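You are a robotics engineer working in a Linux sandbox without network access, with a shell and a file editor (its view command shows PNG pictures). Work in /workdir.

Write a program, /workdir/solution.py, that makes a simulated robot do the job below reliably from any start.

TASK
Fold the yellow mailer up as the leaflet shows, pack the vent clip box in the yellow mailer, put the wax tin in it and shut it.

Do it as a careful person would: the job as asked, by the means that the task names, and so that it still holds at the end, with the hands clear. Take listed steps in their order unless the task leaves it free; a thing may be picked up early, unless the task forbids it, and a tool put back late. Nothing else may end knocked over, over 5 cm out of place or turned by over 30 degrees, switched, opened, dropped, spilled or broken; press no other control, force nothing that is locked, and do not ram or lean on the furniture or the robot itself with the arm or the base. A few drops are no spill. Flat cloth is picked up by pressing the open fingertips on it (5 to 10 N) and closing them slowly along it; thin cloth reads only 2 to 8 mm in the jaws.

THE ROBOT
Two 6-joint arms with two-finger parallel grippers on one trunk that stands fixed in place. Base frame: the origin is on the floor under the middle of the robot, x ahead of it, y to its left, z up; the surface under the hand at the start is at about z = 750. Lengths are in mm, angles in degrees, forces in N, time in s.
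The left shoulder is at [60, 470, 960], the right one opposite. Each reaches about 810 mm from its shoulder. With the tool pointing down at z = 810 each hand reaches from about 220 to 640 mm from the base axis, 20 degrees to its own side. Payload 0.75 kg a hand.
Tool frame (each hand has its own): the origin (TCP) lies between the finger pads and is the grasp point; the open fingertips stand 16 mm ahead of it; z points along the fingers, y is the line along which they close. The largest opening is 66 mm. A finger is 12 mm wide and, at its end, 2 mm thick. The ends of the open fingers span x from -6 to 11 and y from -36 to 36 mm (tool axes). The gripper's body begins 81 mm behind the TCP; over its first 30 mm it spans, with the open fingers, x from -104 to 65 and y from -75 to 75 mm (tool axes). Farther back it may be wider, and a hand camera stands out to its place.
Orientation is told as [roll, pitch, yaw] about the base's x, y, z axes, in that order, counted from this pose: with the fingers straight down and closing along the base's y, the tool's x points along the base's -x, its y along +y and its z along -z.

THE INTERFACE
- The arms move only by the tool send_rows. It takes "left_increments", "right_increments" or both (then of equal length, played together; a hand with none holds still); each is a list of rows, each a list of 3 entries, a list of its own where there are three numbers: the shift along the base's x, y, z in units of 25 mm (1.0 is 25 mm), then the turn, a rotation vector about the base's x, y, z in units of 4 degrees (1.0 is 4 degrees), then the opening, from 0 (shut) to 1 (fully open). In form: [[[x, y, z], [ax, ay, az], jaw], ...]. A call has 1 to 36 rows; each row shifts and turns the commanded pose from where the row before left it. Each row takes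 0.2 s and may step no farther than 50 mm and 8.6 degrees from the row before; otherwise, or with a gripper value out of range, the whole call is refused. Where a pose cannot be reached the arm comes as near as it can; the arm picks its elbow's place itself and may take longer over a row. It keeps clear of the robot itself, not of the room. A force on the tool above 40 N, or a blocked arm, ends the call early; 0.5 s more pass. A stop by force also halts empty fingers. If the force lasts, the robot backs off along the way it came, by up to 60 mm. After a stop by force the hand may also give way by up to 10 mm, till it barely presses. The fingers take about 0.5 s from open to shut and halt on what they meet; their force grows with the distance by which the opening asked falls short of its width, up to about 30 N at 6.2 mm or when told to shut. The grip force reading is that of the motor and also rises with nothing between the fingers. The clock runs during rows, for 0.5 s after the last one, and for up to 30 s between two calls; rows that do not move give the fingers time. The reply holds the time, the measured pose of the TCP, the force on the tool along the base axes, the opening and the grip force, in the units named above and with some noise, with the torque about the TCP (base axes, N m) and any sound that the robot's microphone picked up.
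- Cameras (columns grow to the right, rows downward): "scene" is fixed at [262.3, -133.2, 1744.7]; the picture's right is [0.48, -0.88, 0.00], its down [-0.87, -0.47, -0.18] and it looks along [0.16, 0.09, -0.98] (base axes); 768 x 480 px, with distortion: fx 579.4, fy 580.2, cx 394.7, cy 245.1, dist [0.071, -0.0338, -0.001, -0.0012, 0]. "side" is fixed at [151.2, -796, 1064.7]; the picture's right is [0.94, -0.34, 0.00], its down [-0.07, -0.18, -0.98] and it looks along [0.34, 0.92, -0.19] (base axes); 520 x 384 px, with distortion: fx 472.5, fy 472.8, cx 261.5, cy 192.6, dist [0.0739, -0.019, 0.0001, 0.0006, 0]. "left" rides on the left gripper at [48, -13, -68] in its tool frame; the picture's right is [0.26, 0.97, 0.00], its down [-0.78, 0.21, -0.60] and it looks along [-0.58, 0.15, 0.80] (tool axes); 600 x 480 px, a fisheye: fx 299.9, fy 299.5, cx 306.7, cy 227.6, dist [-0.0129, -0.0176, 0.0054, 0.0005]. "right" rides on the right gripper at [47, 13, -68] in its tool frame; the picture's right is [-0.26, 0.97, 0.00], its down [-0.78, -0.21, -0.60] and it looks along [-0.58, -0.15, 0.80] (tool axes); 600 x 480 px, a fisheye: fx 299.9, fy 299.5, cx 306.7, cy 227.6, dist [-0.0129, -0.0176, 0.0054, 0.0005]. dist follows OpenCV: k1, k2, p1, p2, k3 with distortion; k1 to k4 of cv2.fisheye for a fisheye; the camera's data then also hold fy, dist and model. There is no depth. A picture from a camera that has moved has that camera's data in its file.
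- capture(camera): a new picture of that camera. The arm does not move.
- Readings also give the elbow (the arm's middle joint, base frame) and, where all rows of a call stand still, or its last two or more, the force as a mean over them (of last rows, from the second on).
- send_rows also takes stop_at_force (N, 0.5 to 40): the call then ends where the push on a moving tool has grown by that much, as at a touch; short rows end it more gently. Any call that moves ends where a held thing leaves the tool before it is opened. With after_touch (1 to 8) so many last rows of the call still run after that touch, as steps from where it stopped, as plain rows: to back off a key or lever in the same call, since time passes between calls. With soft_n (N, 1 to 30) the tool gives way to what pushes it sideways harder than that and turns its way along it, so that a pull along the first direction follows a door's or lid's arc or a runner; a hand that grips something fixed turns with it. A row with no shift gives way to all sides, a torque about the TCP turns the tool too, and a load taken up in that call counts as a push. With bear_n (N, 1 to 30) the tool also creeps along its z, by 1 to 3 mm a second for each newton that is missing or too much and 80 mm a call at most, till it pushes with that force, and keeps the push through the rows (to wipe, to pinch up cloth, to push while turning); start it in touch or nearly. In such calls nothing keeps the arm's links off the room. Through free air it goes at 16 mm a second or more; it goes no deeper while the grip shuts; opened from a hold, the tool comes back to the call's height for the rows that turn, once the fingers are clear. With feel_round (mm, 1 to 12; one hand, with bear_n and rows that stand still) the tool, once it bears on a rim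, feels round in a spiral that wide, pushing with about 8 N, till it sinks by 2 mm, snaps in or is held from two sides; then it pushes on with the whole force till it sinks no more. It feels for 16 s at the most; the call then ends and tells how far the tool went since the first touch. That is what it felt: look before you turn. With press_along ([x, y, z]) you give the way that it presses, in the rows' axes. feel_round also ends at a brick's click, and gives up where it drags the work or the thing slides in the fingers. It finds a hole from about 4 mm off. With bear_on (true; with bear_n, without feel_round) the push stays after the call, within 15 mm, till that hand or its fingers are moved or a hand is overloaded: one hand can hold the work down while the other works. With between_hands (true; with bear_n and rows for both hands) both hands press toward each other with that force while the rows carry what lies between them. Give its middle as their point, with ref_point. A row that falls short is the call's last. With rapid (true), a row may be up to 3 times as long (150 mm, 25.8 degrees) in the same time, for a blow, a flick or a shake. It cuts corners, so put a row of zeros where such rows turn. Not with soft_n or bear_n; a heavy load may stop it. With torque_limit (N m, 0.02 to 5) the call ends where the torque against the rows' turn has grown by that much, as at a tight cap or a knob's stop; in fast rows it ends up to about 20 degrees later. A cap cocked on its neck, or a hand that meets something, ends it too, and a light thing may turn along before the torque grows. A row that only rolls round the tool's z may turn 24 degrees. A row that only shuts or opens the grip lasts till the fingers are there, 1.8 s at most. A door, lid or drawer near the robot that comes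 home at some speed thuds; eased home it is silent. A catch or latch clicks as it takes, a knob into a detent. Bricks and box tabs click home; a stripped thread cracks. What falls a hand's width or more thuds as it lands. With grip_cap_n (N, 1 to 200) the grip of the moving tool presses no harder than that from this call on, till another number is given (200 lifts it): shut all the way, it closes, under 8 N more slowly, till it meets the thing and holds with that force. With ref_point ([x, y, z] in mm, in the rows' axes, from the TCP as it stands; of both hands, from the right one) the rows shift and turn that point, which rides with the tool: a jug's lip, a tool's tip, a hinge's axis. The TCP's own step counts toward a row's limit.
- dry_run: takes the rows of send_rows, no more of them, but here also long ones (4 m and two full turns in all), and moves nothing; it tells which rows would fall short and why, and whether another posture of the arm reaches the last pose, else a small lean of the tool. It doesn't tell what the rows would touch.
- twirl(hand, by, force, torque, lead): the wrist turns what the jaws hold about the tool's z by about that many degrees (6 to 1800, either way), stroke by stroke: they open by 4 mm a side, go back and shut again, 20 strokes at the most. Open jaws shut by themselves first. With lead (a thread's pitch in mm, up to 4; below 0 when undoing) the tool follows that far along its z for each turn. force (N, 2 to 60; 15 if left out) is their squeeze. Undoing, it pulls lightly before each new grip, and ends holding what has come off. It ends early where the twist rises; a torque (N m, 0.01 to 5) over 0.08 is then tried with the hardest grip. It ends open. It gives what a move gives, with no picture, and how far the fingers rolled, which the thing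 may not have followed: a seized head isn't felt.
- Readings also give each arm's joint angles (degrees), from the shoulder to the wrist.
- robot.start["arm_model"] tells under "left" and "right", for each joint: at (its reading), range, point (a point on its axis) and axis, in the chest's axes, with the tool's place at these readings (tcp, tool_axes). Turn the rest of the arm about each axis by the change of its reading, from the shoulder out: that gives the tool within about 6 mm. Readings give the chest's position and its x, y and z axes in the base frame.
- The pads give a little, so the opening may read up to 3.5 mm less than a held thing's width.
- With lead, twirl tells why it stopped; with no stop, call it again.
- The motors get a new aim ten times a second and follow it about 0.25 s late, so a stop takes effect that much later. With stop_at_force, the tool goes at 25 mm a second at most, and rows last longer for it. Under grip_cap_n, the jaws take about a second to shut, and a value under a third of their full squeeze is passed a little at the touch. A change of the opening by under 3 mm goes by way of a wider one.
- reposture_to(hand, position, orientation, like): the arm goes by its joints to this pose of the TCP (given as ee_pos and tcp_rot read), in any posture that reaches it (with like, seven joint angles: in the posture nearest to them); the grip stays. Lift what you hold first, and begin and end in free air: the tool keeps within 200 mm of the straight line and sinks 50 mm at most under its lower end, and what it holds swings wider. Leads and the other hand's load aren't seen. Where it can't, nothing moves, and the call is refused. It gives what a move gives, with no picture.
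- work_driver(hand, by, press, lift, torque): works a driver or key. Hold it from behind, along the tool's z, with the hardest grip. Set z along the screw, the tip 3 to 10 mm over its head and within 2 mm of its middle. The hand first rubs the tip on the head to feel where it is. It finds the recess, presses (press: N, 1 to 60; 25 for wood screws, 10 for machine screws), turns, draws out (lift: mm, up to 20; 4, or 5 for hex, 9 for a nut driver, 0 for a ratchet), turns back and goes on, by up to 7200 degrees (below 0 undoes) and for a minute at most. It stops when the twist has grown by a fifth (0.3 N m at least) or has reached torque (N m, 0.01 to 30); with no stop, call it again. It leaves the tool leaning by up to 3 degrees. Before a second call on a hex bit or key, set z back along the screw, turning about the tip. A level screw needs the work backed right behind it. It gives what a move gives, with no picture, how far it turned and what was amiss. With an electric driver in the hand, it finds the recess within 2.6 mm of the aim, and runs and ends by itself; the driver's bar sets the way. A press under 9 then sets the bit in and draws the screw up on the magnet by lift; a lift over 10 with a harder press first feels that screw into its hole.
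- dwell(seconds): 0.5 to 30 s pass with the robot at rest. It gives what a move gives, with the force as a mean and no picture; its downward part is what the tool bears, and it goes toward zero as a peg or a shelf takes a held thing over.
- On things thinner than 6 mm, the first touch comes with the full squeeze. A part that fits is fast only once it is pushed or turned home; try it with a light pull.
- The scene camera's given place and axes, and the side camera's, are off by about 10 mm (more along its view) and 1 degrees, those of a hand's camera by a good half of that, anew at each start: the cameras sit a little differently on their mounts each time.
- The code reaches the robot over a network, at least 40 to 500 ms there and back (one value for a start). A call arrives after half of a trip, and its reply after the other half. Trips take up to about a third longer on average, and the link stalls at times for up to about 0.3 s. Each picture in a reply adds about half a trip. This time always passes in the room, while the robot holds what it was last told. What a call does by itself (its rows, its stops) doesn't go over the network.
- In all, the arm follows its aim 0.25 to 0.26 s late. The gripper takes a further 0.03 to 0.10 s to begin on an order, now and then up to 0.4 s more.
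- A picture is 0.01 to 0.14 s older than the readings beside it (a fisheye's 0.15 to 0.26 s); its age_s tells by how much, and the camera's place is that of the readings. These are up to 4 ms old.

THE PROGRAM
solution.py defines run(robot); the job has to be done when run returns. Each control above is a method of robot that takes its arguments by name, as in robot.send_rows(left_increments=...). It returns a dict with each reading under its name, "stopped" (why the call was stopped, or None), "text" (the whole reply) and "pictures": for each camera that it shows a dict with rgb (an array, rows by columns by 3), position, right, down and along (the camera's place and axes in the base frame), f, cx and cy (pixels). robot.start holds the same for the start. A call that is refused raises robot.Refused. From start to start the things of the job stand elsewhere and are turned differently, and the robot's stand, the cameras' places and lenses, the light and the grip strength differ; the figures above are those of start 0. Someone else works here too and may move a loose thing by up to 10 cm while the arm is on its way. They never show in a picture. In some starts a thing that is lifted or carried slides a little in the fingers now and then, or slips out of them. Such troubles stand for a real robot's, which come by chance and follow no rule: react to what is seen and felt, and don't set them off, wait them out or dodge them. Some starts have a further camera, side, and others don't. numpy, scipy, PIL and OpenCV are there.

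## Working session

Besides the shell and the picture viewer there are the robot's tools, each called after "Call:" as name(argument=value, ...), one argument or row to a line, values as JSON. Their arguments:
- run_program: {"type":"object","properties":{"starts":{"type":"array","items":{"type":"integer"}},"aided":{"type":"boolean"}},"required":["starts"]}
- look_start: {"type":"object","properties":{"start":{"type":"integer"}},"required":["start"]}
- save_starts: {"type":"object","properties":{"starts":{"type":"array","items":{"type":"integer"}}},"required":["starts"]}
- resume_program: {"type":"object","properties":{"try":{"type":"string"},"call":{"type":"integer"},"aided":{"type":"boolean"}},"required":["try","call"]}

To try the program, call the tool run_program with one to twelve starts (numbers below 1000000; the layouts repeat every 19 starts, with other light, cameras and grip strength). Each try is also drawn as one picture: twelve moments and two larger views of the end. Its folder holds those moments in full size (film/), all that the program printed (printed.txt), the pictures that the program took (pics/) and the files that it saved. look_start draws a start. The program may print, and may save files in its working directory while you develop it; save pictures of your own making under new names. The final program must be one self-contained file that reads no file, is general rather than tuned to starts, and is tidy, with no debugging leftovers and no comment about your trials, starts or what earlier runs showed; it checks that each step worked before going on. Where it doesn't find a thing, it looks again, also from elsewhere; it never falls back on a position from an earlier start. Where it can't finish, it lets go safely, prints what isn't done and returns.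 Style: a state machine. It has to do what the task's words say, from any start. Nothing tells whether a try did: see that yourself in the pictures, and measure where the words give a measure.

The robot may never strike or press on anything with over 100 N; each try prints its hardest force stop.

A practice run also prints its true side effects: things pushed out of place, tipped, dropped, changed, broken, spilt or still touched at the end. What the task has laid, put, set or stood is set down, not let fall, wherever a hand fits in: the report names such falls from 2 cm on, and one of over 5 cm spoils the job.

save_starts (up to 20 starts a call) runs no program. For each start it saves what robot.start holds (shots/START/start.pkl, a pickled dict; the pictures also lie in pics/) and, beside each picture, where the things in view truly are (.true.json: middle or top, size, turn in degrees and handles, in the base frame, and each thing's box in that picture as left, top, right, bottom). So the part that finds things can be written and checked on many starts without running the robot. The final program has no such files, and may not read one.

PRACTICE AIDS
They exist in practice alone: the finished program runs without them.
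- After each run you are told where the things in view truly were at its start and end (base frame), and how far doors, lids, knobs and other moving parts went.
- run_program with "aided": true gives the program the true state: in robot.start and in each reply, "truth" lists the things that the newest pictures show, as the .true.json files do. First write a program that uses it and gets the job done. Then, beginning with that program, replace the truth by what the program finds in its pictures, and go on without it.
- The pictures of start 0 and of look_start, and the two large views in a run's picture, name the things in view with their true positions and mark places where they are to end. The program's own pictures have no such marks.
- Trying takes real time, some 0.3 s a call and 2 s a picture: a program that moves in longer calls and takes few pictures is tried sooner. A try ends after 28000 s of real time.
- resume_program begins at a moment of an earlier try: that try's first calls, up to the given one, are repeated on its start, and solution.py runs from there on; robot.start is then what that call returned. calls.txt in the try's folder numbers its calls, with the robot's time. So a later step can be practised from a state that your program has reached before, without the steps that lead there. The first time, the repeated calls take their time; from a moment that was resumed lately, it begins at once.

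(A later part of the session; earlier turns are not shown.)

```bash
        """Carry a thing to its berth in the mailer, and give the place where it is then seen."""
        arm = self.left if (thing.berth if self.is_inside(place) else place[1]) > 0 else self.right
        self.take(thing, arm, place)
        self.carry(Path(arm).by((0, 0, TABLE + 85 - arm.aim[2, 3] + TIP), speed=12))
        over = packing((3, thing.berth, 0), 88)
        if not self.is_inside(place):
            self.carry(self.path(arm).swing(GATE))
        self.carry(Path(arm).to(self.frame @ moved((-15, 0, 0), over)).wait(1))
        self.holding[arm.hand] = 'thing'
        self.look()
        del self.holding[arm.hand]
        tips = apply(arm.tool, (FINGER_X, 0, TIP))
        held = self.spot(thing, arm, tips, tips[2] - GRIP_HEIGHT, 70)
        ahead = 0 if held is None else np.clip((held[:2] - tips[:2]) @ self.frame[:2, 0], -12, 12)
        self.note('ahead', ahead)
        put = self.frame @ packing((3 - ahead, thing.berth, 0), CARD + GRIP_HEIGHT + 1)
        self.carry(Path(arm).to(lifted(put, 75), speed=12), within=1.5)
        self.set_down(put)
        place = self.spot(thing, arm, put[:2, 3], TABLE + CARD, 80)
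        self.body.move(Path(arm).by((-20, 0, 10)))
        self.body.move(self.path(arm).to(GATE).swing(REST))
        return place
E
cat > 80_job.py <<'E'


# ---------------------------------------------------------------- the job as a state machine

# Half of the room on the table that the hands need round the mailer while they fold it.
HAND_ROOM = np.array(mirrored([(-130, 310), (75, 310), (130, 250), (175, 150), (255, 100)]), float)


class Job(Packer):
    """Each state does a step, checks it and returns the next state, or itself for another try."""
    TRIES = 4

    def __init__(self, robot):
        super().__init__(robot)
        self.state, self.tries = 'survey', Counter()
        self.carried, self.packed = None, []

    def run(self):
        while self.state != 'done':
            self.tries[self.state] += 1
            if self.tries[self.state] > self.TRIES:
                return self.give_up()
            self.enter()
            try:
                self.state = getattr(self, self.state)()
            except Trouble as trouble:
                print('%s: %s' % (self.state.replace('_', ' '), trouble))
                self.recover()
        print('The mailer is folded, packed and shut.')

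    def enter(self): pass

    def recover(self):
        raise SystemError('recover')

    def give_up(self):
        raise SystemError('give up')

    def survey(self):
        self.calibrate()
        return 'make_room'

    def make_room(self):
        """Set the two things aside where the blank or the hands would run into them."""
        table = self.table
        swept = [apply(between(self.frame, self.home, t), np.c_[BLANK, 0 * BLANK[:, 0]]) for t in np.linspace(0, 1, 12)]
        needed = table.covered(swept + [apply(self.home, np.c_[HAND_ROOM, 0 * HAND_ROOM[:, 0]])])
        places = {thing: self.find(thing) for thing in (BOX, TIN)}
        for thing, place in places.items():
            own = table.covered([apply(flat_pose(*place), np.c_[1.4 * thing.outline, 0 * thing.outline[:, 0]])])
            radius = np.linalg.norm(thing.outline, axis=1).max()
            if table.distance(needed)[tuple(table.cells(place))] < radius:
                room = np.minimum(table.distance(needed) - 10, table.distance(~table.bare & (own == 0)) - 12)
                spots = np.argwhere(room > radius - 6) * table.CELL + (WORKSPACE[0], WORKSPACE[2])
                if not len(spots):
                    raise Trouble('there is no room for the %s' % thing.name)
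                best = apply(self.home, (205, 215 * np.sign(place[1]), 0))[:2]
                spot = spots[np.linalg.norm(spots - best, axis=1).argmin()]
                self.note('aside', thing.name, place, spot)
                self.move_aside(thing, place, spot)
                return 'make_room'
        return 'place_blank'

    def misplaced(self):
        return (np.abs(flat_place(inverse(self.home) @ self.frame)) > (2.2, 12, 1.5)).any()

    def place_blank(self):
        self.drag_blank()
        self.look()
        return 'place_blank' if self.misplaced() else 'lift_front'

    def lift_front(self):
        self.hook_front(3 + 2 * self.tries['lift_front'])
        self.rest(self.right)
        self.look()
        if self.angles['front'] > 20:
            return 'lift_back'
        self.let_go(self.left)
        self.look()
        return 'place_blank' if self.misplaced() else 'lift_front'

    def lift_back(self):
        self.crease_back()
        self.look()
        if self.angles['back'] > 25:
            return 'stand_front'
        self.let_go(self.left)
        return 'lift_back'

    def stand_front(self):
        self.hold_flap(self.left)
        self.bend_front(134 + 6 * self.tries['stand_front'])
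        self.rest(self.right)
        self.look()
        return 'stand_back' if self.angles['front'] > 72 else 'stand_front'

    def stand_back(self):
        self.hold_flap(self.left)
        self.bend_back(134 + 6 * self.tries['stand_back'])
        self.rest(self.right)
        self.look()
        return 'right_ears' if self.angles['back'] > 70 else 'stand_back'

    def ears_in(self, arm):
        def standing_out():
            return [wall for wall in ('front', 'back') if self.angles['%s %s ear' % (arm.hand, wall)] < 72]

        self.hold_flap(self.other(arm))
        if arm.hand in self.holding:
            self.let_go(arm)
        for wall in standing_out():
            self.fold_ear(arm, wall)
        self.rest(arm)
        self.look()
        return not standing_out()

    def right_ears(self):
        return 'left_ears' if self.ears_in(self.right) else 'right_ears'

    def left_ears(self):
        return 'left_side' if self.ears_in(self.left) else 'left_ears'

    def side_done(self, arm):
        return abs(self.angles[arm.hand + ' outer'] - 90) < 6 and self.angles[arm.hand + ' top'] + self.angles[arm.hand + ' inner'] > 160

    def left_side(self):
        self.let_go(self.right)
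        self.look()
        self.get_under_first(self.left)
        self.look()
        self.clamp_ears(self.right)
        self.look()
        self.note('click', self.roll_side(self.left))
        self.let_go(self.right, self.left)
        self.expect({'right front ear': 85, 'right back ear': 85}, 8)
        self.look()
        if not self.side_done(self.left):
            raise Trouble('the left side did not stay up')
        self.lock(self.left)
        return 'right_side'

    def lock(self, arm):
        for name in ('outer', 'top', 'inner', 'front ear', 'back ear'):
            self.angles[arm.hand + ' ' + name] = 90.0
            del self.slack[arm.hand + ' ' + name]
        self.slack.update(front=3, back=3)

    def right_side(self):
        self.get_under_second(self.right)
        self.note('click', self.roll_side(self.right))
        self.let_go(self.right, self.left)
        self.look()
        if not self.side_done(self.right):
            raise Trouble('the right side did not stay up')
        self.lock(self.right)
        return 'pack_box'

    def pack(self, thing):
        place = self.put_in(thing, self.find(thing))
        self.look()
        if place is None:
            return False
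        corners = apply(inverse(self.frame) @ flat_pose(*place), np.c_[thing.outline, 0 * thing.outline[:, 0]])
        self.note('packed', self.in_mailer(place))
        return corners[:, 0].min() > -39 and np.abs(corners[:, 1]).max() < 74

    def pack_box(self):
        return 'pack_tin' if self.pack(BOX) else 'pack_box'

    def pack_tin(self):
        return 'right_wing' if self.pack(TIN) else 'pack_tin'

    def wing_in(self, arm):
        self.hold_lid(self.other(arm))
        self.look()
        self.fold_wing(arm)
        self.rest(arm)
        self.look()
        return 80 < self.angles[arm.hand + ' wing'] < 105

    def right_wing(self):
        if not self.wing_in(self.right):
            return 'right_wing'
        self.let_go(self.left)
        self.look()
        return 'left_wing'

    def left_wing(self):
        return 'fold_tuck' if self.wing_in(self.left) else 'left_wing'

    def fold_tuck(self):
        self.hold_lid(self.right)
        self.crease_tuck(self.right)
        self.rest(self.right)
        self.look()
        return 'shut_lid' if self.angles['tuck'] > 35 else 'fold_tuck'

    def shut_lid(self):
        self.close_lid(self.right)
        self.let_go(self.right)
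        self.look()
        return 'retire' if self.angles['lid'] + self.angles['back'] > 174 else 'shut_lid'

    def retire(self):
        self.park()
        return 'done'


def run(robot):
    Job(robot).run()
E
sed -i 's/^import re$/import re\nfrom collections import Counter/' 10_geo.py
cd .. && cat > fake.py <<'E'
# fake.py x y [x y ...]: play the job with a perfect robot, check joints and clearances
exec(open('pg.py').read())
np.set_printoptions(precision=0,suppress=True)
class FR:
    class Refused(Exception): pass
    start=pickle.load(open('shots/14/start.pkl','rb'))
REC=[]
class FB(Body):
    def send(self,*paths,free=False):
        n=max(len(p.steps) for p in paths); job=self.job
        rec=dict(label=job.state+'/'+[f.function for f in inspect.stack() if f.function not in('send','move','carry')][0],free=free,frame=job.frame,angles=dict(job.angles),q={h:a.q for h,a in self.arms.items()},steps={h:[(a.aim,a.gap)]*n for h,a in self.arms.items()},moving=[p.arm.hand for p in paths])
        for p in paths:
            p.wait(n-len(p.steps)); a=p.arm; rec['steps'][a.hand]=[x[:2] for x in p.steps]
            for r in a.rows(p.steps,False):
                if np.linalg.norm(r[0])>1.95 or np.linalg.norm(r[1])>2.1: print('BIG ROW',rec['label'],np.linalg.norm(r[0]),np.linalg.norm(r[1]))
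            a.q=a.goal.copy(); a.width=max(a.gap,2) if not job.carried else job.carried[0].width
        REC.append(rec); self.t+=n*.2+.8*math.ceil(n/36)
    def dwell(self,s): self.t+=s
import inspect
class FJ(Job):
    def __init__(s,blank,box,tin):
        super().__init__(FR); s.body.__class__=FB; s.body.job=s; s.body.t=0; s.frame=flat_pose(*blank); s.home=flat_pose(350,np.clip(blank[1],-25,30),0); s.where={BOX:np.array(box,float),TIN:np.array(tin,float)}; s.state='place_blank'; s.looks=0; s.park()
    def look(s): s.looks+=1; s.body.t+=1.5
    def find(s,t): return s.where[t]
    def spot(s,t,arm,near,*a,**k): return np.r_[near[:2],s.where[t][2] if not s.is_inside(np.r_[near[:2],0]) else 0]
def report(REC,near=6,low=None):
    for rec in REC:
        for h in rec['moving']:
            st=rec['steps'][h]; oh=[x for x in HANDS if x!=h][0]; worst={}; q=rec['q'][h]; q5=999; bad=''; reach=0
            for k,(T,g) in enumerate(st):
                q,txt=joints(h,T,q); q5=min(q5,abs(q[4])); reach=max(reach,np.linalg.norm(T[:3,3]-199.7*T[:3,2]-(60,470*SIDE[h],960)))
                if '!!' in txt: bad=txt
                if k%2 and k<len(st)-1 or k and np.allclose(T,st[k-1][0]): continue
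                if low is not None: low.append((rec['label'],np.concatenate([apply(inverse(rec['frame'])@T,x[2]) for x in hulls(h,g).values()])))
                oT,og=rec['steps'][oh][k]
                for d,p,t in gclear(h,T,g,rec['frame'],rec['angles'],(oh,oT,og) if np.linalg.norm(oT[:3,3]-T[:3,3])<300 else None,near+10):
                    card=not t.startswith(('table','stand','other'))
                    if d>near and not t.startswith('other'): continue
                    if not rec['free'] and (card or p in('f+','f-') and t=='table'): continue
                    if card and p in('f+','f-') and k<3: continue
                    key=(p,t.split('[')[0])
                    if d<worst.get(key,(99,))[0]: worst[key]=(d,k)
            o=['%s-%s %.0f@%d/%d'%(*a,d,k,len(st)) for a,(d,k) in sorted(worst.items(),key=lambda x:x[1])[:3]]
            if o or bad or q5<14 or reach>592: print('  %s %s:'%(rec['label'],h[0]),'; '.join(o),bad,'q5=%.0f'%q5 if q5<14 else '','reach %.0f'%reach if reach>592 else '')
if __name__=='__main__':
    y=float(sys.argv[1]); j=FJ((370,y,0),(555,y+215,-10),(555,y-215,0)); j.run(); print('t',j.body.t,'looks',j.looks,'calls',len(REC))
    low=[]; report(REC,low=low); pickle.dump(low,open('low.pkl','wb'))
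E
time python3 fake.py 0
```

```text
Traceback (most recent call last):
  File "/workdir/fake.py", line 46, in <module>
    y=float(sys.argv[1]); j=FJ((370,y,0),(555,y+215,-10),(555,y-215,0)); j.run(); print('t',j.body.t,'looks',j.looks,'calls',len(REC))
                                                                         ~~~~~^^
  File "/workdir/prog/80_job.py", line 22, in run
    return self.give_up()
           ~~~~~~~~~~~~^^
  File "/workdir/prog/80_job.py", line 37, in give_up
    raise SystemError('give up')
SystemError: give up

real	0m12.412s
user	0m10.722s
sys	0m0.471s
```

```bash
cd /workdir; ls; wc -l prog/*; cat prog/10_geo.py prog/20_kin.py prog/30_model.py
```

```text
avg.npy
build.py
cal1.pkl
d1.py
d10.py
d11.py
d12.py
d2.py
d3.py
d4.py
d5.py
d6.py
d7.py
d8.py
d9.py
dev.py
exp1.py
exp10.py
exp11.py
exp12.py
exp13.py
exp14.py
exp15.py
exp16.py
exp17.py
exp18.py
exp19.py
exp2.py
exp20.py
exp21.py
exp22.py
exp23.py
exp24.py
exp25.py
exp26.py
exp27.py
exp28.py
exp3.py
exp4.py
exp5.py
exp6.py
exp7.py
exp8.py
exp9.py
fake.py
geom.py
k1.py
k2.py
k3.py
l1.py
l2.py
l3.py
l4.py
last.sh
pg.py
pics
post.py
prog
runs
shots
show.py
solution.py
src
start0
t1.py
t10.py
t11.py
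t12.py
t2.py
t3.py
t4.py
t5.py
t6.py
t7.py
t8.py
t9.py
  116 prog/10_geo.py
   80 prog/20_kin.py
   78 prog/30_model.py
  205 prog/40_calib.py
  197 prog/45_track.py
   91 prog/47_things.py
  198 prog/50_motion.py
  156 prog/60_poses.py
  130 prog/70_bench.py
  314 prog/72_folds.py
  125 prog/74_carry.py
  210 prog/80_job.py
 1900 total
import math
import re
from collections import Counter

import cv2
import numpy as np
from scipy.optimize import least_squares
from scipy.spatial import ConvexHull
from scipy.spatial.transform import Rotation as Rot

HANDS = ('left', 'right')
SIDE = {'left': 1.0, 'right': -1.0}
X, Y, Z = np.eye(3)
DOWN = np.diag([-1.0, 1.0, -1.0])
TIP = 16.0


def unit(v):
    v = np.asarray(v, float)
    return v / np.linalg.norm(v)


def turn(axis, degrees):
    """Rotation matrix about a unit axis."""
    return cv2.Rodrigues(np.asarray(axis, float) * math.radians(degrees))[0]


def from_rotvec(degrees):
    return cv2.Rodrigues(np.radians(np.asarray(degrees, float)))[0]


def to_rotvec(matrix):
    return Rot.from_matrix(matrix).as_rotvec(degrees=True)


def pose(rotation=None, position=(0, 0, 0)):
    t = np.eye(4)
    if rotation is not None:
        t[:3, :3] = rotation
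    t[:3, 3] = position
    return t


def inverse(t):
    return pose(t[:3, :3].T, -t[:3, :3].T @ t[:3, 3])


def apply(t, points):
    return np.asarray(points, float) @ t[:3, :3].T + t[:3, 3]


def about(point, axis, degrees):
    """The motion that turns about the line through point along axis."""
    r = turn(axis, degrees)
    point = np.asarray(point, float)
    return pose(r, point - r @ point)


def from_rpy(rpy):
    return Rot.from_euler('xyz', rpy, degrees=True).as_matrix() @ DOWN


def to_rpy(rotation):
    return Rot.from_matrix(rotation @ DOWN).as_euler('xyz', degrees=True)


def reading_pose(reply, hand):
    return pose(from_rpy(reply[hand + '_tcp_rot']), reply[hand + '_ee_pos'])


class Lens:
    """Maps between rays in a camera's frame (right, down, along) and pixels."""

    def __init__(self, picture):
        self.f = np.array([picture['f'], picture.get('fy', picture['f'])], float)
        self.c = np.array([picture['cx'], picture['cy']], float)
        self.fisheye = picture.get('model') == 'fisheye'
        self.dist = np.array(picture.get('dist', np.zeros(5)), float)

    def project(self, points):
        p = np.asarray(points, float)
        k = self.dist
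        if self.fisheye:
            r = np.maximum(np.hypot(p[..., 0], p[..., 1]), 1e-9)
            th = np.arctan2(r, p[..., 2])
            t2 = np.minimum(th * th, 2.4)
            scale = th * (1 + t2 * (k[0] + t2 * (k[1] + t2 * (k[2] + t2 * k[3])))) / r
            return p[..., :2] * scale[..., None] * self.f + self.c
        z = np.maximum(p[..., 2], 1e-3)
        x, y = p[..., 0] / z, p[..., 1] / z
        r2 = np.minimum(x * x + y * y, 1.5)
        g = 1 + r2 * (k[0] + r2 * (k[1] + r2 * k[4]))
        xd = x * g + 2 * k[2] * x * y + k[3] * (r2 + 2 * x * x)
        yd = y * g + k[2] * (r2 + 2 * y * y) + 2 * k[3] * x * y
        return np.stack([xd, yd], -1) * self.f + self.c

    def rays(self, pixels):
        d = (np.asarray(pixels, float) - self.c) / self.f
        k = self.dist
        if self.fisheye:
            rd = np.maximum(np.linalg.norm(d, axis=-1), 1e-9)
            th = rd.copy()
            for _ in range(8):
                t2 = th * th
                th = rd / (1 + t2 * (k[0] + t2 * (k[1] + t2 * (k[2] + t2 * k[3]))))
            return np.concatenate([d * (np.sin(th) / rd)[..., None], np.cos(th)[..., None]], -1)
        p = np.concatenate([d, np.ones(d.shape[:-1] + (1,))], -1)
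        for _ in range(8):
            p[..., :2] += d - (self.project(p) - self.c) / self.f
        return p / np.linalg.norm(p, axis=-1, keepdims=True)


def camera_pose(picture):
    axes = np.array([picture['right'], picture['down'], picture['along']], float).T
    u, _, vt = np.linalg.svd(axes)
    return pose(u @ vt, picture['position'])


def arm_frames(hand, q):
    """Points and axes of the six joints, and the tool's pose, at joint angles q (degrees)."""
    s = SIDE[hand]
    axes = [-s * Z, Y, Y, Z, Y, Z]
    links = [(60, s * 470, 960), (0, 0, 0), (60, 0, 300), (0, 0, 300), (0, 0, 0), (0, 0, 0)]
    axes[3], axes[5] = -s * Z, -s * Z
    t = np.eye(4)
    points, directions = [], []
    for link, axis, angle in zip(links, axes, q):
        t = t @ pose(turn(axis, angle), link)
        points.append(t[:3, 3])
        directions.append(t[:3, :3] @ axis)
    return np.array(points), np.array(directions), t @ pose(None, (0, 0, 199.7))


def tool_pose(hand, q):
    return arm_frames(hand, q)[2]


def solve_joints(hand, target, near):
    """Joint angles that put the tool at target; the wrist is kept nearest to the angles near."""
    s = SIDE[hand]
    w = target[:3, 3] - 199.7 * target[:3, 2] - (60, s * 470, 960)
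    upper, fore, crook = math.hypot(60, 300), 300.0, math.atan2(60, 300)
    span = min(np.linalg.norm(w), upper + fore - 0.01)
    bend = math.acos(np.clip((span ** 2 - upper ** 2 - fore ** 2) / (2 * upper * fore), -1, 1))
    lean = math.atan2(math.hypot(w[0], w[1]), w[2])
    lean -= math.atan2(fore * math.sin(bend), upper + fore * math.cos(bend))
    q = np.degrees([-s * math.atan2(w[1], w[0]), lean - crook, bend + crook])
    r = (turn(Z, -s * q[0]) @ turn(Y, q[1] + q[2])).T @ target[:3, :3]
    wrists = []
    for flip in (1, -1):
        pitch = math.atan2(flip * math.hypot(r[0, 2], r[1, 2]), r[2, 2])
        roll = math.atan2(flip * r[1, 2], flip * r[0, 2])
        spin = math.atan2(flip * r[2, 1], -flip * r[2, 0])
        wrist = np.degrees([-s * roll, pitch, -s * spin])
        wrists.append(near[3:] + (wrist - near[3:] + 180) % 360 - 180)
    return np.r_[q, min(wrists, key=lambda a: np.abs(a - near[3:]).sum())]


def usual_joints(hand, target):
    """Joint angles for target with the wrist bent the way it is at the start."""
    q = solve_joints(hand, target, np.zeros(6))
    if q[4] < 0:
        q = q * (1, 1, 1, 1, -1, 1) + (0, 0, 0, 180, 0, 180)
    return (q + 180) % 360 - 180


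def jacobian(hand, q):
    """Shift of the TCP (mm) and turn of the tool (degrees) for one degree of each joint."""
    points, axes, tool = arm_frames(hand, q)
    return np.r_[np.cross(axes, tool[:3, 3] - points).T * math.pi / 180, axes.T]


def weight_torques(hand, q):
    """Rough torques (N m) with which the motors bear the arm's own weight."""
    p, axes, tool = arm_frames(hand, q)
    masses = [(0.8, 1, p[1] + 0.68 * (p[2] - p[1])), (0.32, 2, p[2] + 0.35 * (p[3] - p[2])),
              (0.41, 3, p[2] + 0.84 * (p[3] - p[2])), (0.115, 4, p[3] + 45 * tool[:3, 2]),
              (0.75, 5, p[3] + 100 * tool[:3, 2] - 10 * tool[:3, 0])]
    torques = np.zeros(6)
    for mass, link, centre in masses:
        arms = centre - p[:link + 1]
        torques[:link + 1] += (axes[:link + 1, 0] * arms[:, 1] - axes[:link + 1, 1] * arms[:, 0]) * mass * 0.00981
    return torques


def facing(along, camera_side):
    """Tool axes: fingers point along `along`, the hand camera sits toward `camera_side`."""
    z = unit(along)
    x = unit(np.asarray(camera_side, float) - z * np.dot(camera_side, z))
    return np.array([x, np.cross(z, x), z]).T


def between(a, b, t):
    """The pose a share t of the way from a to b."""
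    rotation = from_rotvec(to_rotvec(b[:3, :3] @ a[:3, :3].T) * t) @ a[:3, :3]
    return pose(rotation, a[:3, 3] + (b[:3, 3] - a[:3, 3]) * t)


# ---------------------------------------------------------------- the mailer as hinged panels

TABLE, CARD = 750.0, 3.0
HALF_DEPTH, HALF_WIDTH, WALL = 46.5, 93.2, 59.2
EAR_HINGE, WING_HINGE = 90.0, 82.0
LID_HINGE, TUCK_HINGE = HALF_DEPTH + WALL, 195.4
TOP_HINGE, INNER_HINGE = 152.3, 159.1


def mirrored(half):
    """A whole outline from its left half."""
    return list(half) + [(u, -v) for u, v in reversed(half)]


def make_panels():
    """For each panel: its parent, a point of its crease, the crease's axis and the outline, all in the flat blank."""
    panels = {
        'floor': (None, (0, 0), Z, mirrored([(-HALF_DEPTH, HALF_WIDTH), (HALF_DEPTH, HALF_WIDTH)])),
        'front': ('floor', (-HALF_DEPTH, 0), Y,
                  mirrored([(-95, 2), (-100, 8.8), (-105.1, 10), (-105.1, EAR_HINGE), (-HALF_DEPTH, EAR_HINGE)])),
        'back': ('floor', (HALF_DEPTH, 0), -Y, mirrored([(HALF_DEPTH, EAR_HINGE), (LID_HINGE, EAR_HINGE)])),
        'lid': ('back', (LID_HINGE, 0), -Y, mirrored([(LID_HINGE, WING_HINGE), (TUCK_HINGE, WING_HINGE)])),
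        'tuck': ('lid', (TUCK_HINGE, 0), -Y,
                 mirrored([(TUCK_HINGE, 76.7), (234, 76.7), (242, 74.6), (247.4, 69), (249.4, 61)]))}
    ear = [(50.5, EAR_HINGE), (50.5, 128.7), (54, 132), (87.7, 132), (103, 107.5), (103.5, EAR_HINGE)]
    for hand, s in SIDE.items():
        for name, parent, crease, outline in (
                ('front ear', 'front', EAR_HINGE, [(-u, v) for u, v in ear]),
                ('back ear', 'back', EAR_HINGE, ear),
                ('outer', 'floor', HALF_WIDTH,
                 [(-47.7, HALF_WIDTH), (-47.7, TOP_HINGE), (47.7, TOP_HINGE), (47.7, HALF_WIDTH)]),
                ('top', hand + ' outer', TOP_HINGE,
                 [(-44, TOP_HINGE), (-43.7, INNER_HINGE), (43.7, INNER_HINGE), (44, TOP_HINGE)]),
                ('inner', hand + ' top', INNER_HINGE,
                 [(-43.7, INNER_HINGE), (-41, 216.2), (41, 216.2), (43.7, INNER_HINGE)]),
                ('wing', 'lid', WING_HINGE, [(109.4, WING_HINGE), (112.3, 93.6), (118.9, 105.1), (134, 121.5),
                                             (146.8, 132), (171.7, 132), (188.9, WING_HINGE)])):
            panels[hand + ' ' + name] = (parent, (0, s * crease), s * X, [(u, s * v) for u, v in outline])
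    return {name: (parent, np.r_[point, CARD / 2], axis, np.array(outline, float))
            for name, (parent, point, axis, outline) in panels.items()}


PANELS = make_panels()
CREASES = [name for name in PANELS if name != 'floor']


def panel_poses(angles):
    """For each panel, the motion from its place in the flat blank to its place at these crease angles."""
    poses = {'floor': np.eye(4)}
    for name in CREASES:
        parent, point, axis, _ = PANELS[name]
        poses[name] = poses[parent] @ about(point, axis, angles.get(name, 0.0))
    return poses


def flat_pose(x, y, yaw):
    """A frame on the table; the mailer's lies under the middle of its floor, with u away from the robot."""
    return pose(turn(Z, yaw), (x, y, TABLE))


def flat_place(frame):
    return np.array([frame[0, 3], frame[1, 3], math.degrees(math.atan2(frame[1, 0], frame[0, 0]))])


BORDERS = {name: ConvexHull(panel[3]).equations for name, panel in PANELS.items()}


def outside(name, points):
    """How far points of the flat blank lie outside a panel (below zero inside)."""
    return (points[..., :2] @ BORDERS[name][:, :2].T + BORDERS[name][:, 2]).max(-1)


def card_distance(points, angles):
    """The distance from points in the mailer's frame to the nearest card."""
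    local = {name: apply(inverse(t), points) for name, t in panel_poses(angles).items()}
    return np.min([np.hypot(np.maximum(outside(name, p), 0), p[..., 2] - CARD / 2) for name, p in local.items()], 0)
```

```bash
cd /workdir; cat prog/40_calib.py prog/45_track.py
```

```text
# ---------------------------------------------------------------- the flat blank and the fingers in pictures

NOMINAL_MOUNT = {hand: pose(np.array([[0.2588 * s, -0.7765, -0.5745], [0.9659, 0.2081 * s, 0.1539 * s],
                                      [0, -0.5948, 0.8039]]), (47.3, -12.5 * s, -68.4))
                 for hand, s in SIDE.items()}
# Half of the blank's outline (u away from the robot, v to the left), from the middle of its floor.
HALF_OUTLINE = np.array([
    (-95, 0), (-96.5, 5.5), (-100, 8.8), (-105.1, 10), (-105.1, 90), (-103, 91), (-103, 107.5), (-87.7, 132),
    (-54, 132), (-50.5, 128.7), (-47.7, 132), (-47.7, 152.4), (-44, 152.4), (-41, 216.2), (41, 216.2),
    (44, 152.4), (47.7, 152.4), (47.7, 132), (50.5, 128.7), (54, 132), (87.7, 132), (103, 107.5), (104, 90),
    (109.4, 82), (112.3, 93.6), (118.9, 105.1), (134, 121.5), (146.8, 132), (171.7, 132), (188.9, 82), (195.4, 82),
    (195.4, 76.7), (234, 76.7), (242, 74.6), (247.4, 69), (249.4, 61), (249.4, 0)])
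BLANK = np.r_[HALF_OUTLINE, HALF_OUTLINE[::-1] * (1, -1)]
WORKSPACE = (160, 700, -480, 480)


def nudge(x):
    """A small motion from a shift (mm) and a rotation vector (degrees)."""
    return pose(from_rotvec(x[3:6]), x[:3])


def outline_samples():
    """Points on the blank's upper outline, with their outward directions."""
    points, normals = [], []
    for a, b in zip(HALF_OUTLINE[:-1], HALF_OUTLINE[1:]):
        length = np.linalg.norm(b - a)
        if length >= 12:
            d = (b - a) / length
            for t in np.linspace(3, length - 3, max(2, int(length / 4))):
                for s in (1, -1):
                    points.append((a[0] + d[0] * t, s * (a[1] + d[1] * t), CARD))
                    normals.append((-d[1], s * d[0], 0))
    return np.array(points), np.array(normals)


def purity(rgb):
    """About 0.5 on the yellow card, 0.2 on the table and 0 on grey."""
    return (rgb[..., :2].min(-1) - rgb[..., 2]) / (rgb[..., :2].max(-1) + 10)


def smoothed(picture, sigma):
    return cv2.GaussianBlur(picture['rgb'].astype(np.float32), (0, 0), sigma)


def disc(radius):
    return cv2.getStructuringElement(cv2.MORPH_ELLIPSE, (2 * radius + 1, 2 * radius + 1))


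def top_view(lens, camera, image, box, height, cell):
    """An image laid onto a level plane; rows run along the base's x, columns along its y."""
    xs, ys = np.arange(box[0], box[1], cell), np.arange(box[2], box[3], cell)
    grid = np.stack(list(np.meshgrid(xs, ys, indexing='ij')) + [np.full((len(xs), len(ys)), height)], -1)
    pixels = lens.project(apply(inverse(camera), grid)).astype(np.float32)
    return cv2.remap(image, pixels[..., 0], pixels[..., 1], cv2.INTER_LINEAR)


def match_outline(seen, box, cell, outline, yaws, rim):
    """The place (x, y, yaw) where an outline best fits a top view that is 1 on the thing, and the score."""
    half = int((np.linalg.norm(outline, axis=1).max() + rim) / cell) + 1
    seen = cv2.copyMakeBorder(seen.astype(np.float32), half, half, half, half, cv2.BORDER_CONSTANT)
    best = (-np.inf, None)
    for yaw in yaws:
        corners = (outline @ turn(Z, yaw)[:2, :2].T / cell + half + 0.375)[:, ::-1]
        fine = cv2.fillPoly(np.zeros((8 * half + 4,) * 2, np.float32), [np.round(corners * 4).astype(np.int32)], 1.0)
        shape = cv2.resize(fine, (2 * half + 1,) * 2, interpolation=cv2.INTER_AREA)
        ring = cv2.dilate(shape, disc(round(rim / cell))) - shape
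        _, score, _, at = cv2.minMaxLoc(cv2.matchTemplate(seen, (shape - ring) / shape.sum(), cv2.TM_CCORR))
        if score > best[0]:
            best = (score, np.array([box[0] + at[1] * cell, box[2] + at[0] * cell, yaw]))
    return best[1], best[0]


def search_blank(picture, camera):
    """The flat blank's rough place and how well it matches (0 to 1)."""
    yellow = (purity(smoothed(picture, 0.8)) > 0.38).astype(np.float32)
    seen = top_view(Lens(picture), camera, yellow, WORKSPACE, TABLE + CARD, 4.0)
    return match_outline(seen, WORKSPACE, 4.0, BLANK, range(-60, 61, 2), 16)


def edge_normals(lens, to_camera, points, tangents, outwards):
    """Pixels of edge points and the edges' normals there, pointing outward."""
    p = lens.project(apply(to_camera, points))
    t = lens.project(apply(to_camera, points + 0.5 * tangents)) - p
    o = lens.project(apply(to_camera, points + 0.5 * outwards)) - p
    n = np.stack([t[:, 1], -t[:, 0]], 1) / np.maximum(np.linalg.norm(t, axis=1, keepdims=True), 1e-9)
    return p, n * np.where((n * o).sum(1) < 0, -1.0, 1.0)[:, None]


def profiles(image, p, n, reach):
    """The image along each normal, in half pixels, from reach + 5 pixels inside to as far outside."""
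    at = (p[:, None] + n[:, None] * np.arange(-reach - 5, reach + 5.01, 0.5)[None, :, None]).astype(np.float32)
    return cv2.remap(image, at[..., 0], at[..., 1], cv2.INTER_LINEAR)


def strongest_step(drop, allowed, reach, least):
    """Where along each profile the allowed drop is greatest (pixels), and whether it is a clear one."""
    rows = np.arange(len(drop))
    k = np.clip((drop * allowed).argmax(1), 1, drop.shape[1] - 2)
    a, b, c = drop[rows, k - 1], drop[rows, k], drop[rows, k + 1]
    good = (b > least) & allowed[rows, k] & (b >= a) & (b >= c)
    return k / 2 - reach + 0.25 * (a - c) / np.minimum(a - 2 * b + c, -1e-3), good


def edge_errors(lens, to_camera, points, pixels, normals):
    return ((lens.project(apply(to_camera, points)) - pixels) * normals).sum(1)


def fit_blank(picture, camera):
    """Refine a camera's pose in the flat blank's frame. Gives it with the edge points that fit."""
    lens = Lens(picture)
    points, outwards = outline_samples()
    rgb = smoothed(picture, 0.7)
    chroma, value = rgb[..., 1] - rgb[..., 2], rgb.max(2)
    edges = None
    for reach in (30, 20, 12, 6, 3, 3):
        p, n = edge_normals(lens, inverse(camera), points, np.cross(outwards, Z), outwards)
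        c, v = profiles(chroma, p, n, reach), profiles(value, p, n, reach)
        pure = c / (v + 10)
        allowed = (pure[:, 4:-16] > 0.4) & (pure[:, 18:-2] < 0.33) & (v[:, 20:] > 60)
        offset, good = strongest_step(c[:, 8:-12] - c[:, 12:-8], allowed, reach, 10)
        if good.sum() < 30:
            return camera, None
        edges = (points[good], (p + n * offset[:, None])[good], n[good])
        damping = 0.15 if reach > 6 else 0.02
        fit = least_squares(lambda x: np.r_[edge_errors(lens, inverse(camera @ nudge(x)), *edges), x * damping],
                            np.zeros(6), loss='soft_l1' if reach > 6 else 'cauchy', f_scale=max(0.5, reach / 8))
        camera = camera @ nudge(fit.x)
    close = np.abs(edge_errors(lens, inverse(camera), *edges)) < 1.0
    return camera, tuple(part[close] for part in edges) if close.sum() >= 60 else None


FINGER_X = 3.5      # the middle of a fingertip along the tool's x


def finger_section(gap, side, back):
    """The four corners of a finger, so many mm back from its tip."""
    x0, x1 = FINGER_X - 4.95 - 0.344 * back, FINGER_X + 4.95 + 0.21 * back
    y0, y1 = gap / 2 - 0.13 + 0.091 * back, gap / 2 + 1.46 + 0.407 * back
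    return np.array([(x, side * y, TIP - back) for x, y in ((x0, y0), (x1, y0), (x1, y1), (x0, y1))])


def finger_outline(gap, eye):
    """Points, tangents and outward directions on both fingers' outlines as seen from eye."""
    samples = []
    for side in (1, -1):
        corners = np.r_[finger_section(gap, side, 0), finger_section(gap, side, 32)]
        for i, j in [(k, (k + 1) % 4) for k in range(4)] + [(k, k + 4) for k in range(4)]:
            a, b = corners[i], corners[j]
            beside = (corners - eye) @ unit(np.cross(a - eye, b - eye))
            length = np.linalg.norm(b - a)
            if length > 5 and (beside.min() > -1e-3 or beside.max() < 1e-3):
                for t in np.linspace(1.5 / length, 1 - 1.5 / length, 8 if length < 15 else 14):
                    point = a + (b - a) * t
                    samples.append((point, (b - a) / length, unit(point - corners.mean(0))))
    return [np.array(part) for part in zip(*samples)]


def fit_fingers(shots, mount):
    """A hand camera's pose on its hand, from the open fingers in its (picture, gap) shots."""
    lens = Lens(shots[0][0])
    values = [smoothed(picture, 0.7)[..., :2].mean(2) for picture, _ in shots]
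    x = np.zeros(6)
    for reach in (30, 30, 20, 12, 6, 3, 3):
        found = []
        for value, (_, gap) in zip(values, shots):
            camera = mount @ nudge(x)
            points, tangents, outwards = finger_outline(gap, camera[:3, 3])
            p, n = edge_normals(lens, inverse(camera), points, tangents, outwards)
            v = profiles(value, p, n, reach)
            allowed = (v[:, :-20] < 62) & (v[:, 2:-18] < 62)
            offset, good = strongest_step(v[:, 12:-8] - v[:, 8:-12], allowed, reach, 12)
            found.append((points[good], (p + n * offset[:, None])[good], n[good]))
        edges = [np.concatenate(part) for part in zip(*found)]
        weights = np.array([0.1, 0.1, 0.1, 3, 3, 3])
        x = least_squares(lambda x: np.r_[edge_errors(lens, inverse(mount @ nudge(x)), *edges), x * weights], x,
                          loss='soft_l1' if reach > 6 else 'cauchy', f_scale=max(0.5, reach / 10)).x
    close = np.abs(edge_errors(lens, inverse(mount @ nudge(x)), *edges)) < 1.0
    return mount @ nudge(x), close.sum() / (len(shots) * len(points))


def solve_calibration(views, mounts, place):
    """Joint offsets, hand camera mounts and the blank's place from views of (hand, joints, camera in blank)."""
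    def unpack(x):
        parts = {}
        for k, hand in enumerate(HANDS):
            own = x[3 + 12 * k:15 + 12 * k]
            parts[hand] = (own[:6], about((0, 0, TIP), unit(own[9:] + 1e-9), np.linalg.norm(own[9:]))
                           @ pose(None, own[6:9]) @ mounts[hand])
        return flat_pose(*x[:3]), parts

    def errors(x):
        frame, parts = unpack(x)
        out = []
        for hand, q, seen in views:
            bias, mount = parts[hand]
            read, true = tool_pose(hand, q + bias), frame @ seen @ inverse(mount)
            out.append(np.r_[(true[:3, 3] - read[:3, 3]) / 1.0, to_rotvec(true[:3, :3] @ read[:3, :3].T) / 0.3])
        return np.array(out)

    spread = np.r_[50, 50, 10, np.tile([0.8, 0.7, 1.0, 2, 2, 2, 0.2, 0.2, 0.2, 0.5, 0.5, 0.5], 2)]
    first = np.r_[place, np.zeros(24)]
    x = least_squares(lambda x: np.r_[errors(x).ravel(), (x - first) / spread], first, loss='soft_l1', f_scale=2).x
    return unpack(x) + (errors(x),)


# ---------------------------------------------------------------- following the mailer as it is folded

class Skin:
    """The card's surface as facets: both faces of each panel and its edges, in short pieces."""

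    def __init__(self):
        points, owners, facets = [], [], []
        for owner, (name, (_, _, _, outline)) in enumerate(PANELS.items()):
            ring = np.concatenate([np.linspace(a, b, math.ceil(np.linalg.norm(b - a) / 14), endpoint=False)
                                   for a, b in zip(outline, np.roll(outline, -1, 0))])
            low = len(points) + np.arange(len(ring))
            high = low + len(ring)
            points += [np.r_[p, z] for z in (0, CARD) for p in ring]
            owners += [owner] * 2 * len(ring)
            facets += [(low, -Z, False), (high, Z, False)]
            sense = np.sign(cv2.contourArea(ring.astype(np.float32), oriented=True))
            for i, j in enumerate(np.roll(np.arange(len(ring)), -1)):
                normal = sense * np.cross(unit(np.r_[ring[j] - ring[i], 0]), Z)
                cut = all(outside(other, (ring[i] + ring[j]) / 2 + normal[:2]) > 0 for other in PANELS)
                facets.append(([low[i], low[j], high[j], high[i]], normal, cut and abs(normal[0]) > 0.5))
        self.points, self.owners = np.array(points), np.array(owners)
        self.corners = [np.array(facet[0]) for facet in facets]
        self.normals, self.fluted = np.array([f[1] for f in facets]), np.array([f[2] for f in facets])
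        self.centres = np.array([self.points[corners].mean(0) for corners in self.corners])
        self.facet_owners = self.owners[[corners[0] for corners in self.corners]]
        sides = np.array([corners for corners in self.corners if len(corners) == 4])
        self.edges = np.r_[sides[:, :2], sides[:, 2:]]

    def shape(self, frame, angles):
        """The panels' poses and the skin's points in the base frame."""
        poses = frame @ np.array(list(panel_poses(angles).values()))
        own = poses[self.owners]
        return poses, np.einsum('nij,nj->ni', own[:, :3, :3], self.points) + own[:, :3, 3]

    def seen_from(self, eye, poses):
        """The facets that face the eye, and among them the dark fluted edges that nothing hides."""
        eyes = np.array([apply(inverse(t), eye) for t in poses])
        facing_eye = ((eyes[self.facet_owners] - self.centres) * self.normals).sum(1) > 0
        dark = np.flatnonzero(facing_eye & self.fluted)
        own = poses[self.facet_owners[dark]]
        spots = np.einsum('nij,nj->ni', own[:, :3, :3], self.centres[dark] + self.normals[dark]) + own[:, :3, 3]
        clear = np.ones(len(dark), bool)
        for name, t, e in zip(PANELS, poses, eyes):
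            p = apply(inverse(t), spots)
            share = (CARD / 2 - p[:, 2]) / (e[2] - p[:, 2] + 1e-9)
            clear &= (share < 0) | (share > 1) | (outside(name, p + (e - p) * share[:, None]) > 0)
        return np.flatnonzero(facing_eye), dark[clear]


SKIN = Skin()


class View:
    """A picture as a map of yellowness, with the places left out where something may hide the mailer."""

    def __init__(self, picture, camera):
        self.lens, self.camera = Lens(picture), camera
        self.sway, self.sharpness = (3.0, 0.7) if self.lens.fisheye else (0.1, 1.7)
        rgb = smoothed(picture, 0.5)
        pure, value, chroma = purity(rgb), rgb.max(2), np.maximum(rgb[..., 1] - rgb[..., 2], 1)
        self.yellow = np.clip((pure - 0.22) / 0.25, 0, 1)
        if GROOVE and not self.lens.fisheye:
            self.yellow *= np.clip(chroma / cv2.morphologyEx(chroma, cv2.MORPH_CLOSE, disc(2)) * 1.1, 0, 1) ** GROOVE
        bright = np.percentile(value[pure > 0.4], 80) if (pure > 0.4).any() else 255
        foreign = ((value < 0.42 * bright) & (pure < 0.42)) | ((value < 0.7 * bright) & (pure < 0.09))
        foreign |= (rgb[..., 0] > 1.9 * rgb[..., 1]) & (pure < 0.3)
        width = 3 if self.lens.fisheye else 1
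        foreign = cv2.morphologyEx(foreign.astype(np.uint8), cv2.MORPH_OPEN, disc(width))
        self.known = 1 - cv2.dilate(foreign, disc(width + 1)).astype(np.float32)

    def pixels(self, points, shift=0.0):
        return self.lens.project(apply(inverse(self.camera), points)) + shift

    def draw(self, poses, points, shift=0.0, zoom=2):
        """The yellowness that this view would show."""
        fixed = np.round(((self.pixels(points, shift) + 0.5) * zoom - 0.5) * 16).astype(np.int32)
        canvas = np.zeros(np.multiply(self.yellow.shape, zoom), np.uint8)
        for facets, shade in zip(SKIN.seen_from(self.camera[:3, 3], poses), (255, SHADE)):
            for facet in facets:
                cv2.fillPoly(canvas, [fixed[SKIN.corners[facet]]], shade, shift=4)
        return cv2.resize(canvas, self.yellow.shape[::-1], interpolation=cv2.INTER_AREA).astype(np.float32) / 255

    def misfit(self, poses, points, shift=0.0):
        """How much (square mm) is drawn but not seen, less how much is both drawn and seen."""
        area = (np.linalg.norm(points.mean(0) - self.camera[:3, 3]) / self.lens.f[0]) ** 2
        return (self.draw(poses, points, shift, 1) * self.known * (1 - 2 * self.yellow)).sum() * area

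    def match(self, poses, points, shift, reach):
        """For the edges that show in the drawing: where they are in the picture, within reach mm."""
        a, b = (self.pixels(points, shift)[SKIN.edges[:, k]] for k in (0, 1))
        length = np.linalg.norm(b - a, axis=1)
        middle, normal = (a + b) / 2, (b - a)[:, ::-1] * (1, -1) / np.maximum(length, 1e-6)[:, None]
        drawn = across(self.draw(poses, points, shift), middle, normal, 6)
        edges = np.flatnonzero((np.abs(drawn[:, 4] - drawn[:, 8]) > 0.55) & (length > 2)
                               & (across(self.known, middle, normal, 1).min(1) > 0.5 if reach < 4 else True))
        if not len(edges):
            return edges, middle[edges], normal[edges], 0
        drawn, middle, normal = drawn[edges], middle[edges], normal[edges]
        drawn -= drawn.mean(1, keepdims=True)
        steps = max(4, round(2 * reach * self.lens.f[0] / np.linalg.norm(points.mean(0) - self.camera[:3, 3])))
        seen, known = (np.lib.stride_tricks.sliding_window_view(across(image, middle, normal, steps + 6), 13, 1)
                       for image in (self.yellow, self.known))
        score = np.einsum('nst,nt->ns', seen, drawn) / (drawn ** 2).sum(1, keepdims=True)
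        rows = np.arange(len(edges))
        k = (np.minimum(score, 1.2) * (known.min(2) > 0.5) - 0.4 * np.linspace(-1, 1, 2 * steps + 1) ** 2).argmax(1)
        k = np.clip(k, 1, 2 * steps - 1)
        for _ in range(2):
            k = np.clip(k + np.argmax([score[rows, k + d] for d in (-1, 0, 1)], 0) - 1, 1, 2 * steps - 1)
        low, top, high = (score[rows, k + d] for d in (-1, 0, 1))
        good = (top > 0.25) & (top >= low) & (top >= high) & (known[rows, k].min(1) > 0.5)
        offset = (k - steps + 0.5 * (low - high) / np.minimum(low - 2 * top + high, -1e-4)) / 2
        return edges[good], (middle + normal * offset[:, None])[good], normal[good], (known[:, steps].min(1) > 0.5).sum()

GROOVE=1; SHADE=40

def across(image, middles, normals, steps):
    """The image along each normal, so many half pixels to either side."""
    at = (middles[:, None] + normals[:, None] * (np.arange(-steps, steps + 1) / 2)[:, None]).astype(np.float32)
    return cv2.remap(image, at[..., 0], at[..., 1], cv2.INTER_LINEAR)


class Fit:
    """The mailer's place and crease angles, fitted to views; spreads tell how far each crease may be off."""

    def __init__(self, views, frame, angles, spreads):
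        self.views, self.fixed, self.names = views, dict(angles), list(spreads)
        self.first = np.r_[flat_place(frame), [angles[name] for name in spreads], np.zeros(2 * len(views))]
        self.spread = np.r_[30, 30, 10, list(spreads.values()), np.repeat([view.sway for view in views], 2)]
        self.x = self.first.copy()
        self.share = self.count = 0

    def state(self, x):
        return flat_pose(*x[:3]), {**self.fixed, **dict(zip(self.names, x[3:]))}

    def shifts(self, x):
        return x[3 + len(self.names):].reshape(-1, 2)

    def refine(self, reach):
        """Find the edges within reach mm and fit to them."""
        shape = SKIN.shape(*self.state(self.x))
        found = [view.match(*shape, shift, reach) for view, shift in zip(self.views, self.shifts(self.x))]

        def errors(x):
            points = SKIN.shape(*self.state(x))[1]
            return np.concatenate([((view.pixels(points[SKIN.edges[edges]], shift).mean(1) - pixels) * normals).sum(1)
                                   * view.sharpness for view, shift, (edges, pixels, normals, _)
                                   in zip(self.views, self.shifts(x), found)])

        error = errors(self.x)
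        slopes = np.array([errors(self.x + step) - error for step in np.eye(len(self.x)) * 0.1]) * 10
        change, scale = np.zeros(len(self.x)), max(0.7, reach / 5)
        for k in range(10):
            weighted = slopes / (1 + ((error + change @ slopes) / (scale * max(1, 4 - k))) ** 2) / max(1.5, scale) ** 2
            normal = weighted @ slopes.T + np.diag(self.spread ** -2.0)
            change = np.linalg.solve(normal, -weighted @ error - (self.x - self.first) / self.spread ** 2)
        self.x = self.x + change
        self.doubt = np.sqrt(np.diag(np.linalg.inv(normal)))
        self.count = (np.abs(error + change @ slopes) < 1.5).sum()
        self.share = self.count / max(1, sum(part[3] for part in found))

    def scan(self, name):
        """Try the whole range of one crease."""
        k = 3 + self.names.index(name)

        def cost(x):
            shape = SKIN.shape(*self.state(x))
            return (sum(view.misfit(*shape, shift) for view, shift in zip(self.views, self.shifts(x)))
                    + 3 * abs(x[k] - self.first[k]))

        self.x = min((np.r_[self.x[:k], angle, self.x[k + 1:]] for angle in np.r_[self.x[k], 0:150:8]), key=cost)

    def search(self, view):
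        """Look for the mailer all over a view from above."""
        cell, box = 4.0, (100, 700, -450, 450)
        seen = top_view(view.lens, view.camera, view.known * (2 * view.yellow - 1), box, TABLE + 30, cell)
        here, best = self.x.copy(), -np.inf
        window = (here[0] - 140, here[0] + 260, here[1] - 240, here[1] + 240)
        seen = cv2.copyMakeBorder(seen, 20, 20, 20, 20, cv2.BORDER_CONSTANT)
        for yaw in range(-44, 45, 4):
            x = np.r_[here[:2], yaw, here[3:]]
            drawn = top_view(view.lens, view.camera, view.draw(*SKIN.shape(*self.state(x)), zoom=1), window, TABLE + 30, cell)
            _, score, _, at = cv2.minMaxLoc(cv2.matchTemplate(seen, drawn, cv2.TM_CCORR))
            if score > best:
                best, self.x = score, np.r_[box[0] + (at[1] - 20) * cell + 140, box[2] + (at[0] - 20) * cell + 240, x[2:]]
        self.first[:3] = self.x[:3]

    def settle(self):
        self.refine(24)
        self.refine(14)
        for name, spread in zip(self.names, self.spread[3:]):
            if spread > 20:
                self.scan(name)
        for reach in (14, 8, 5, 3):
            self.refine(reach)
        return self
```

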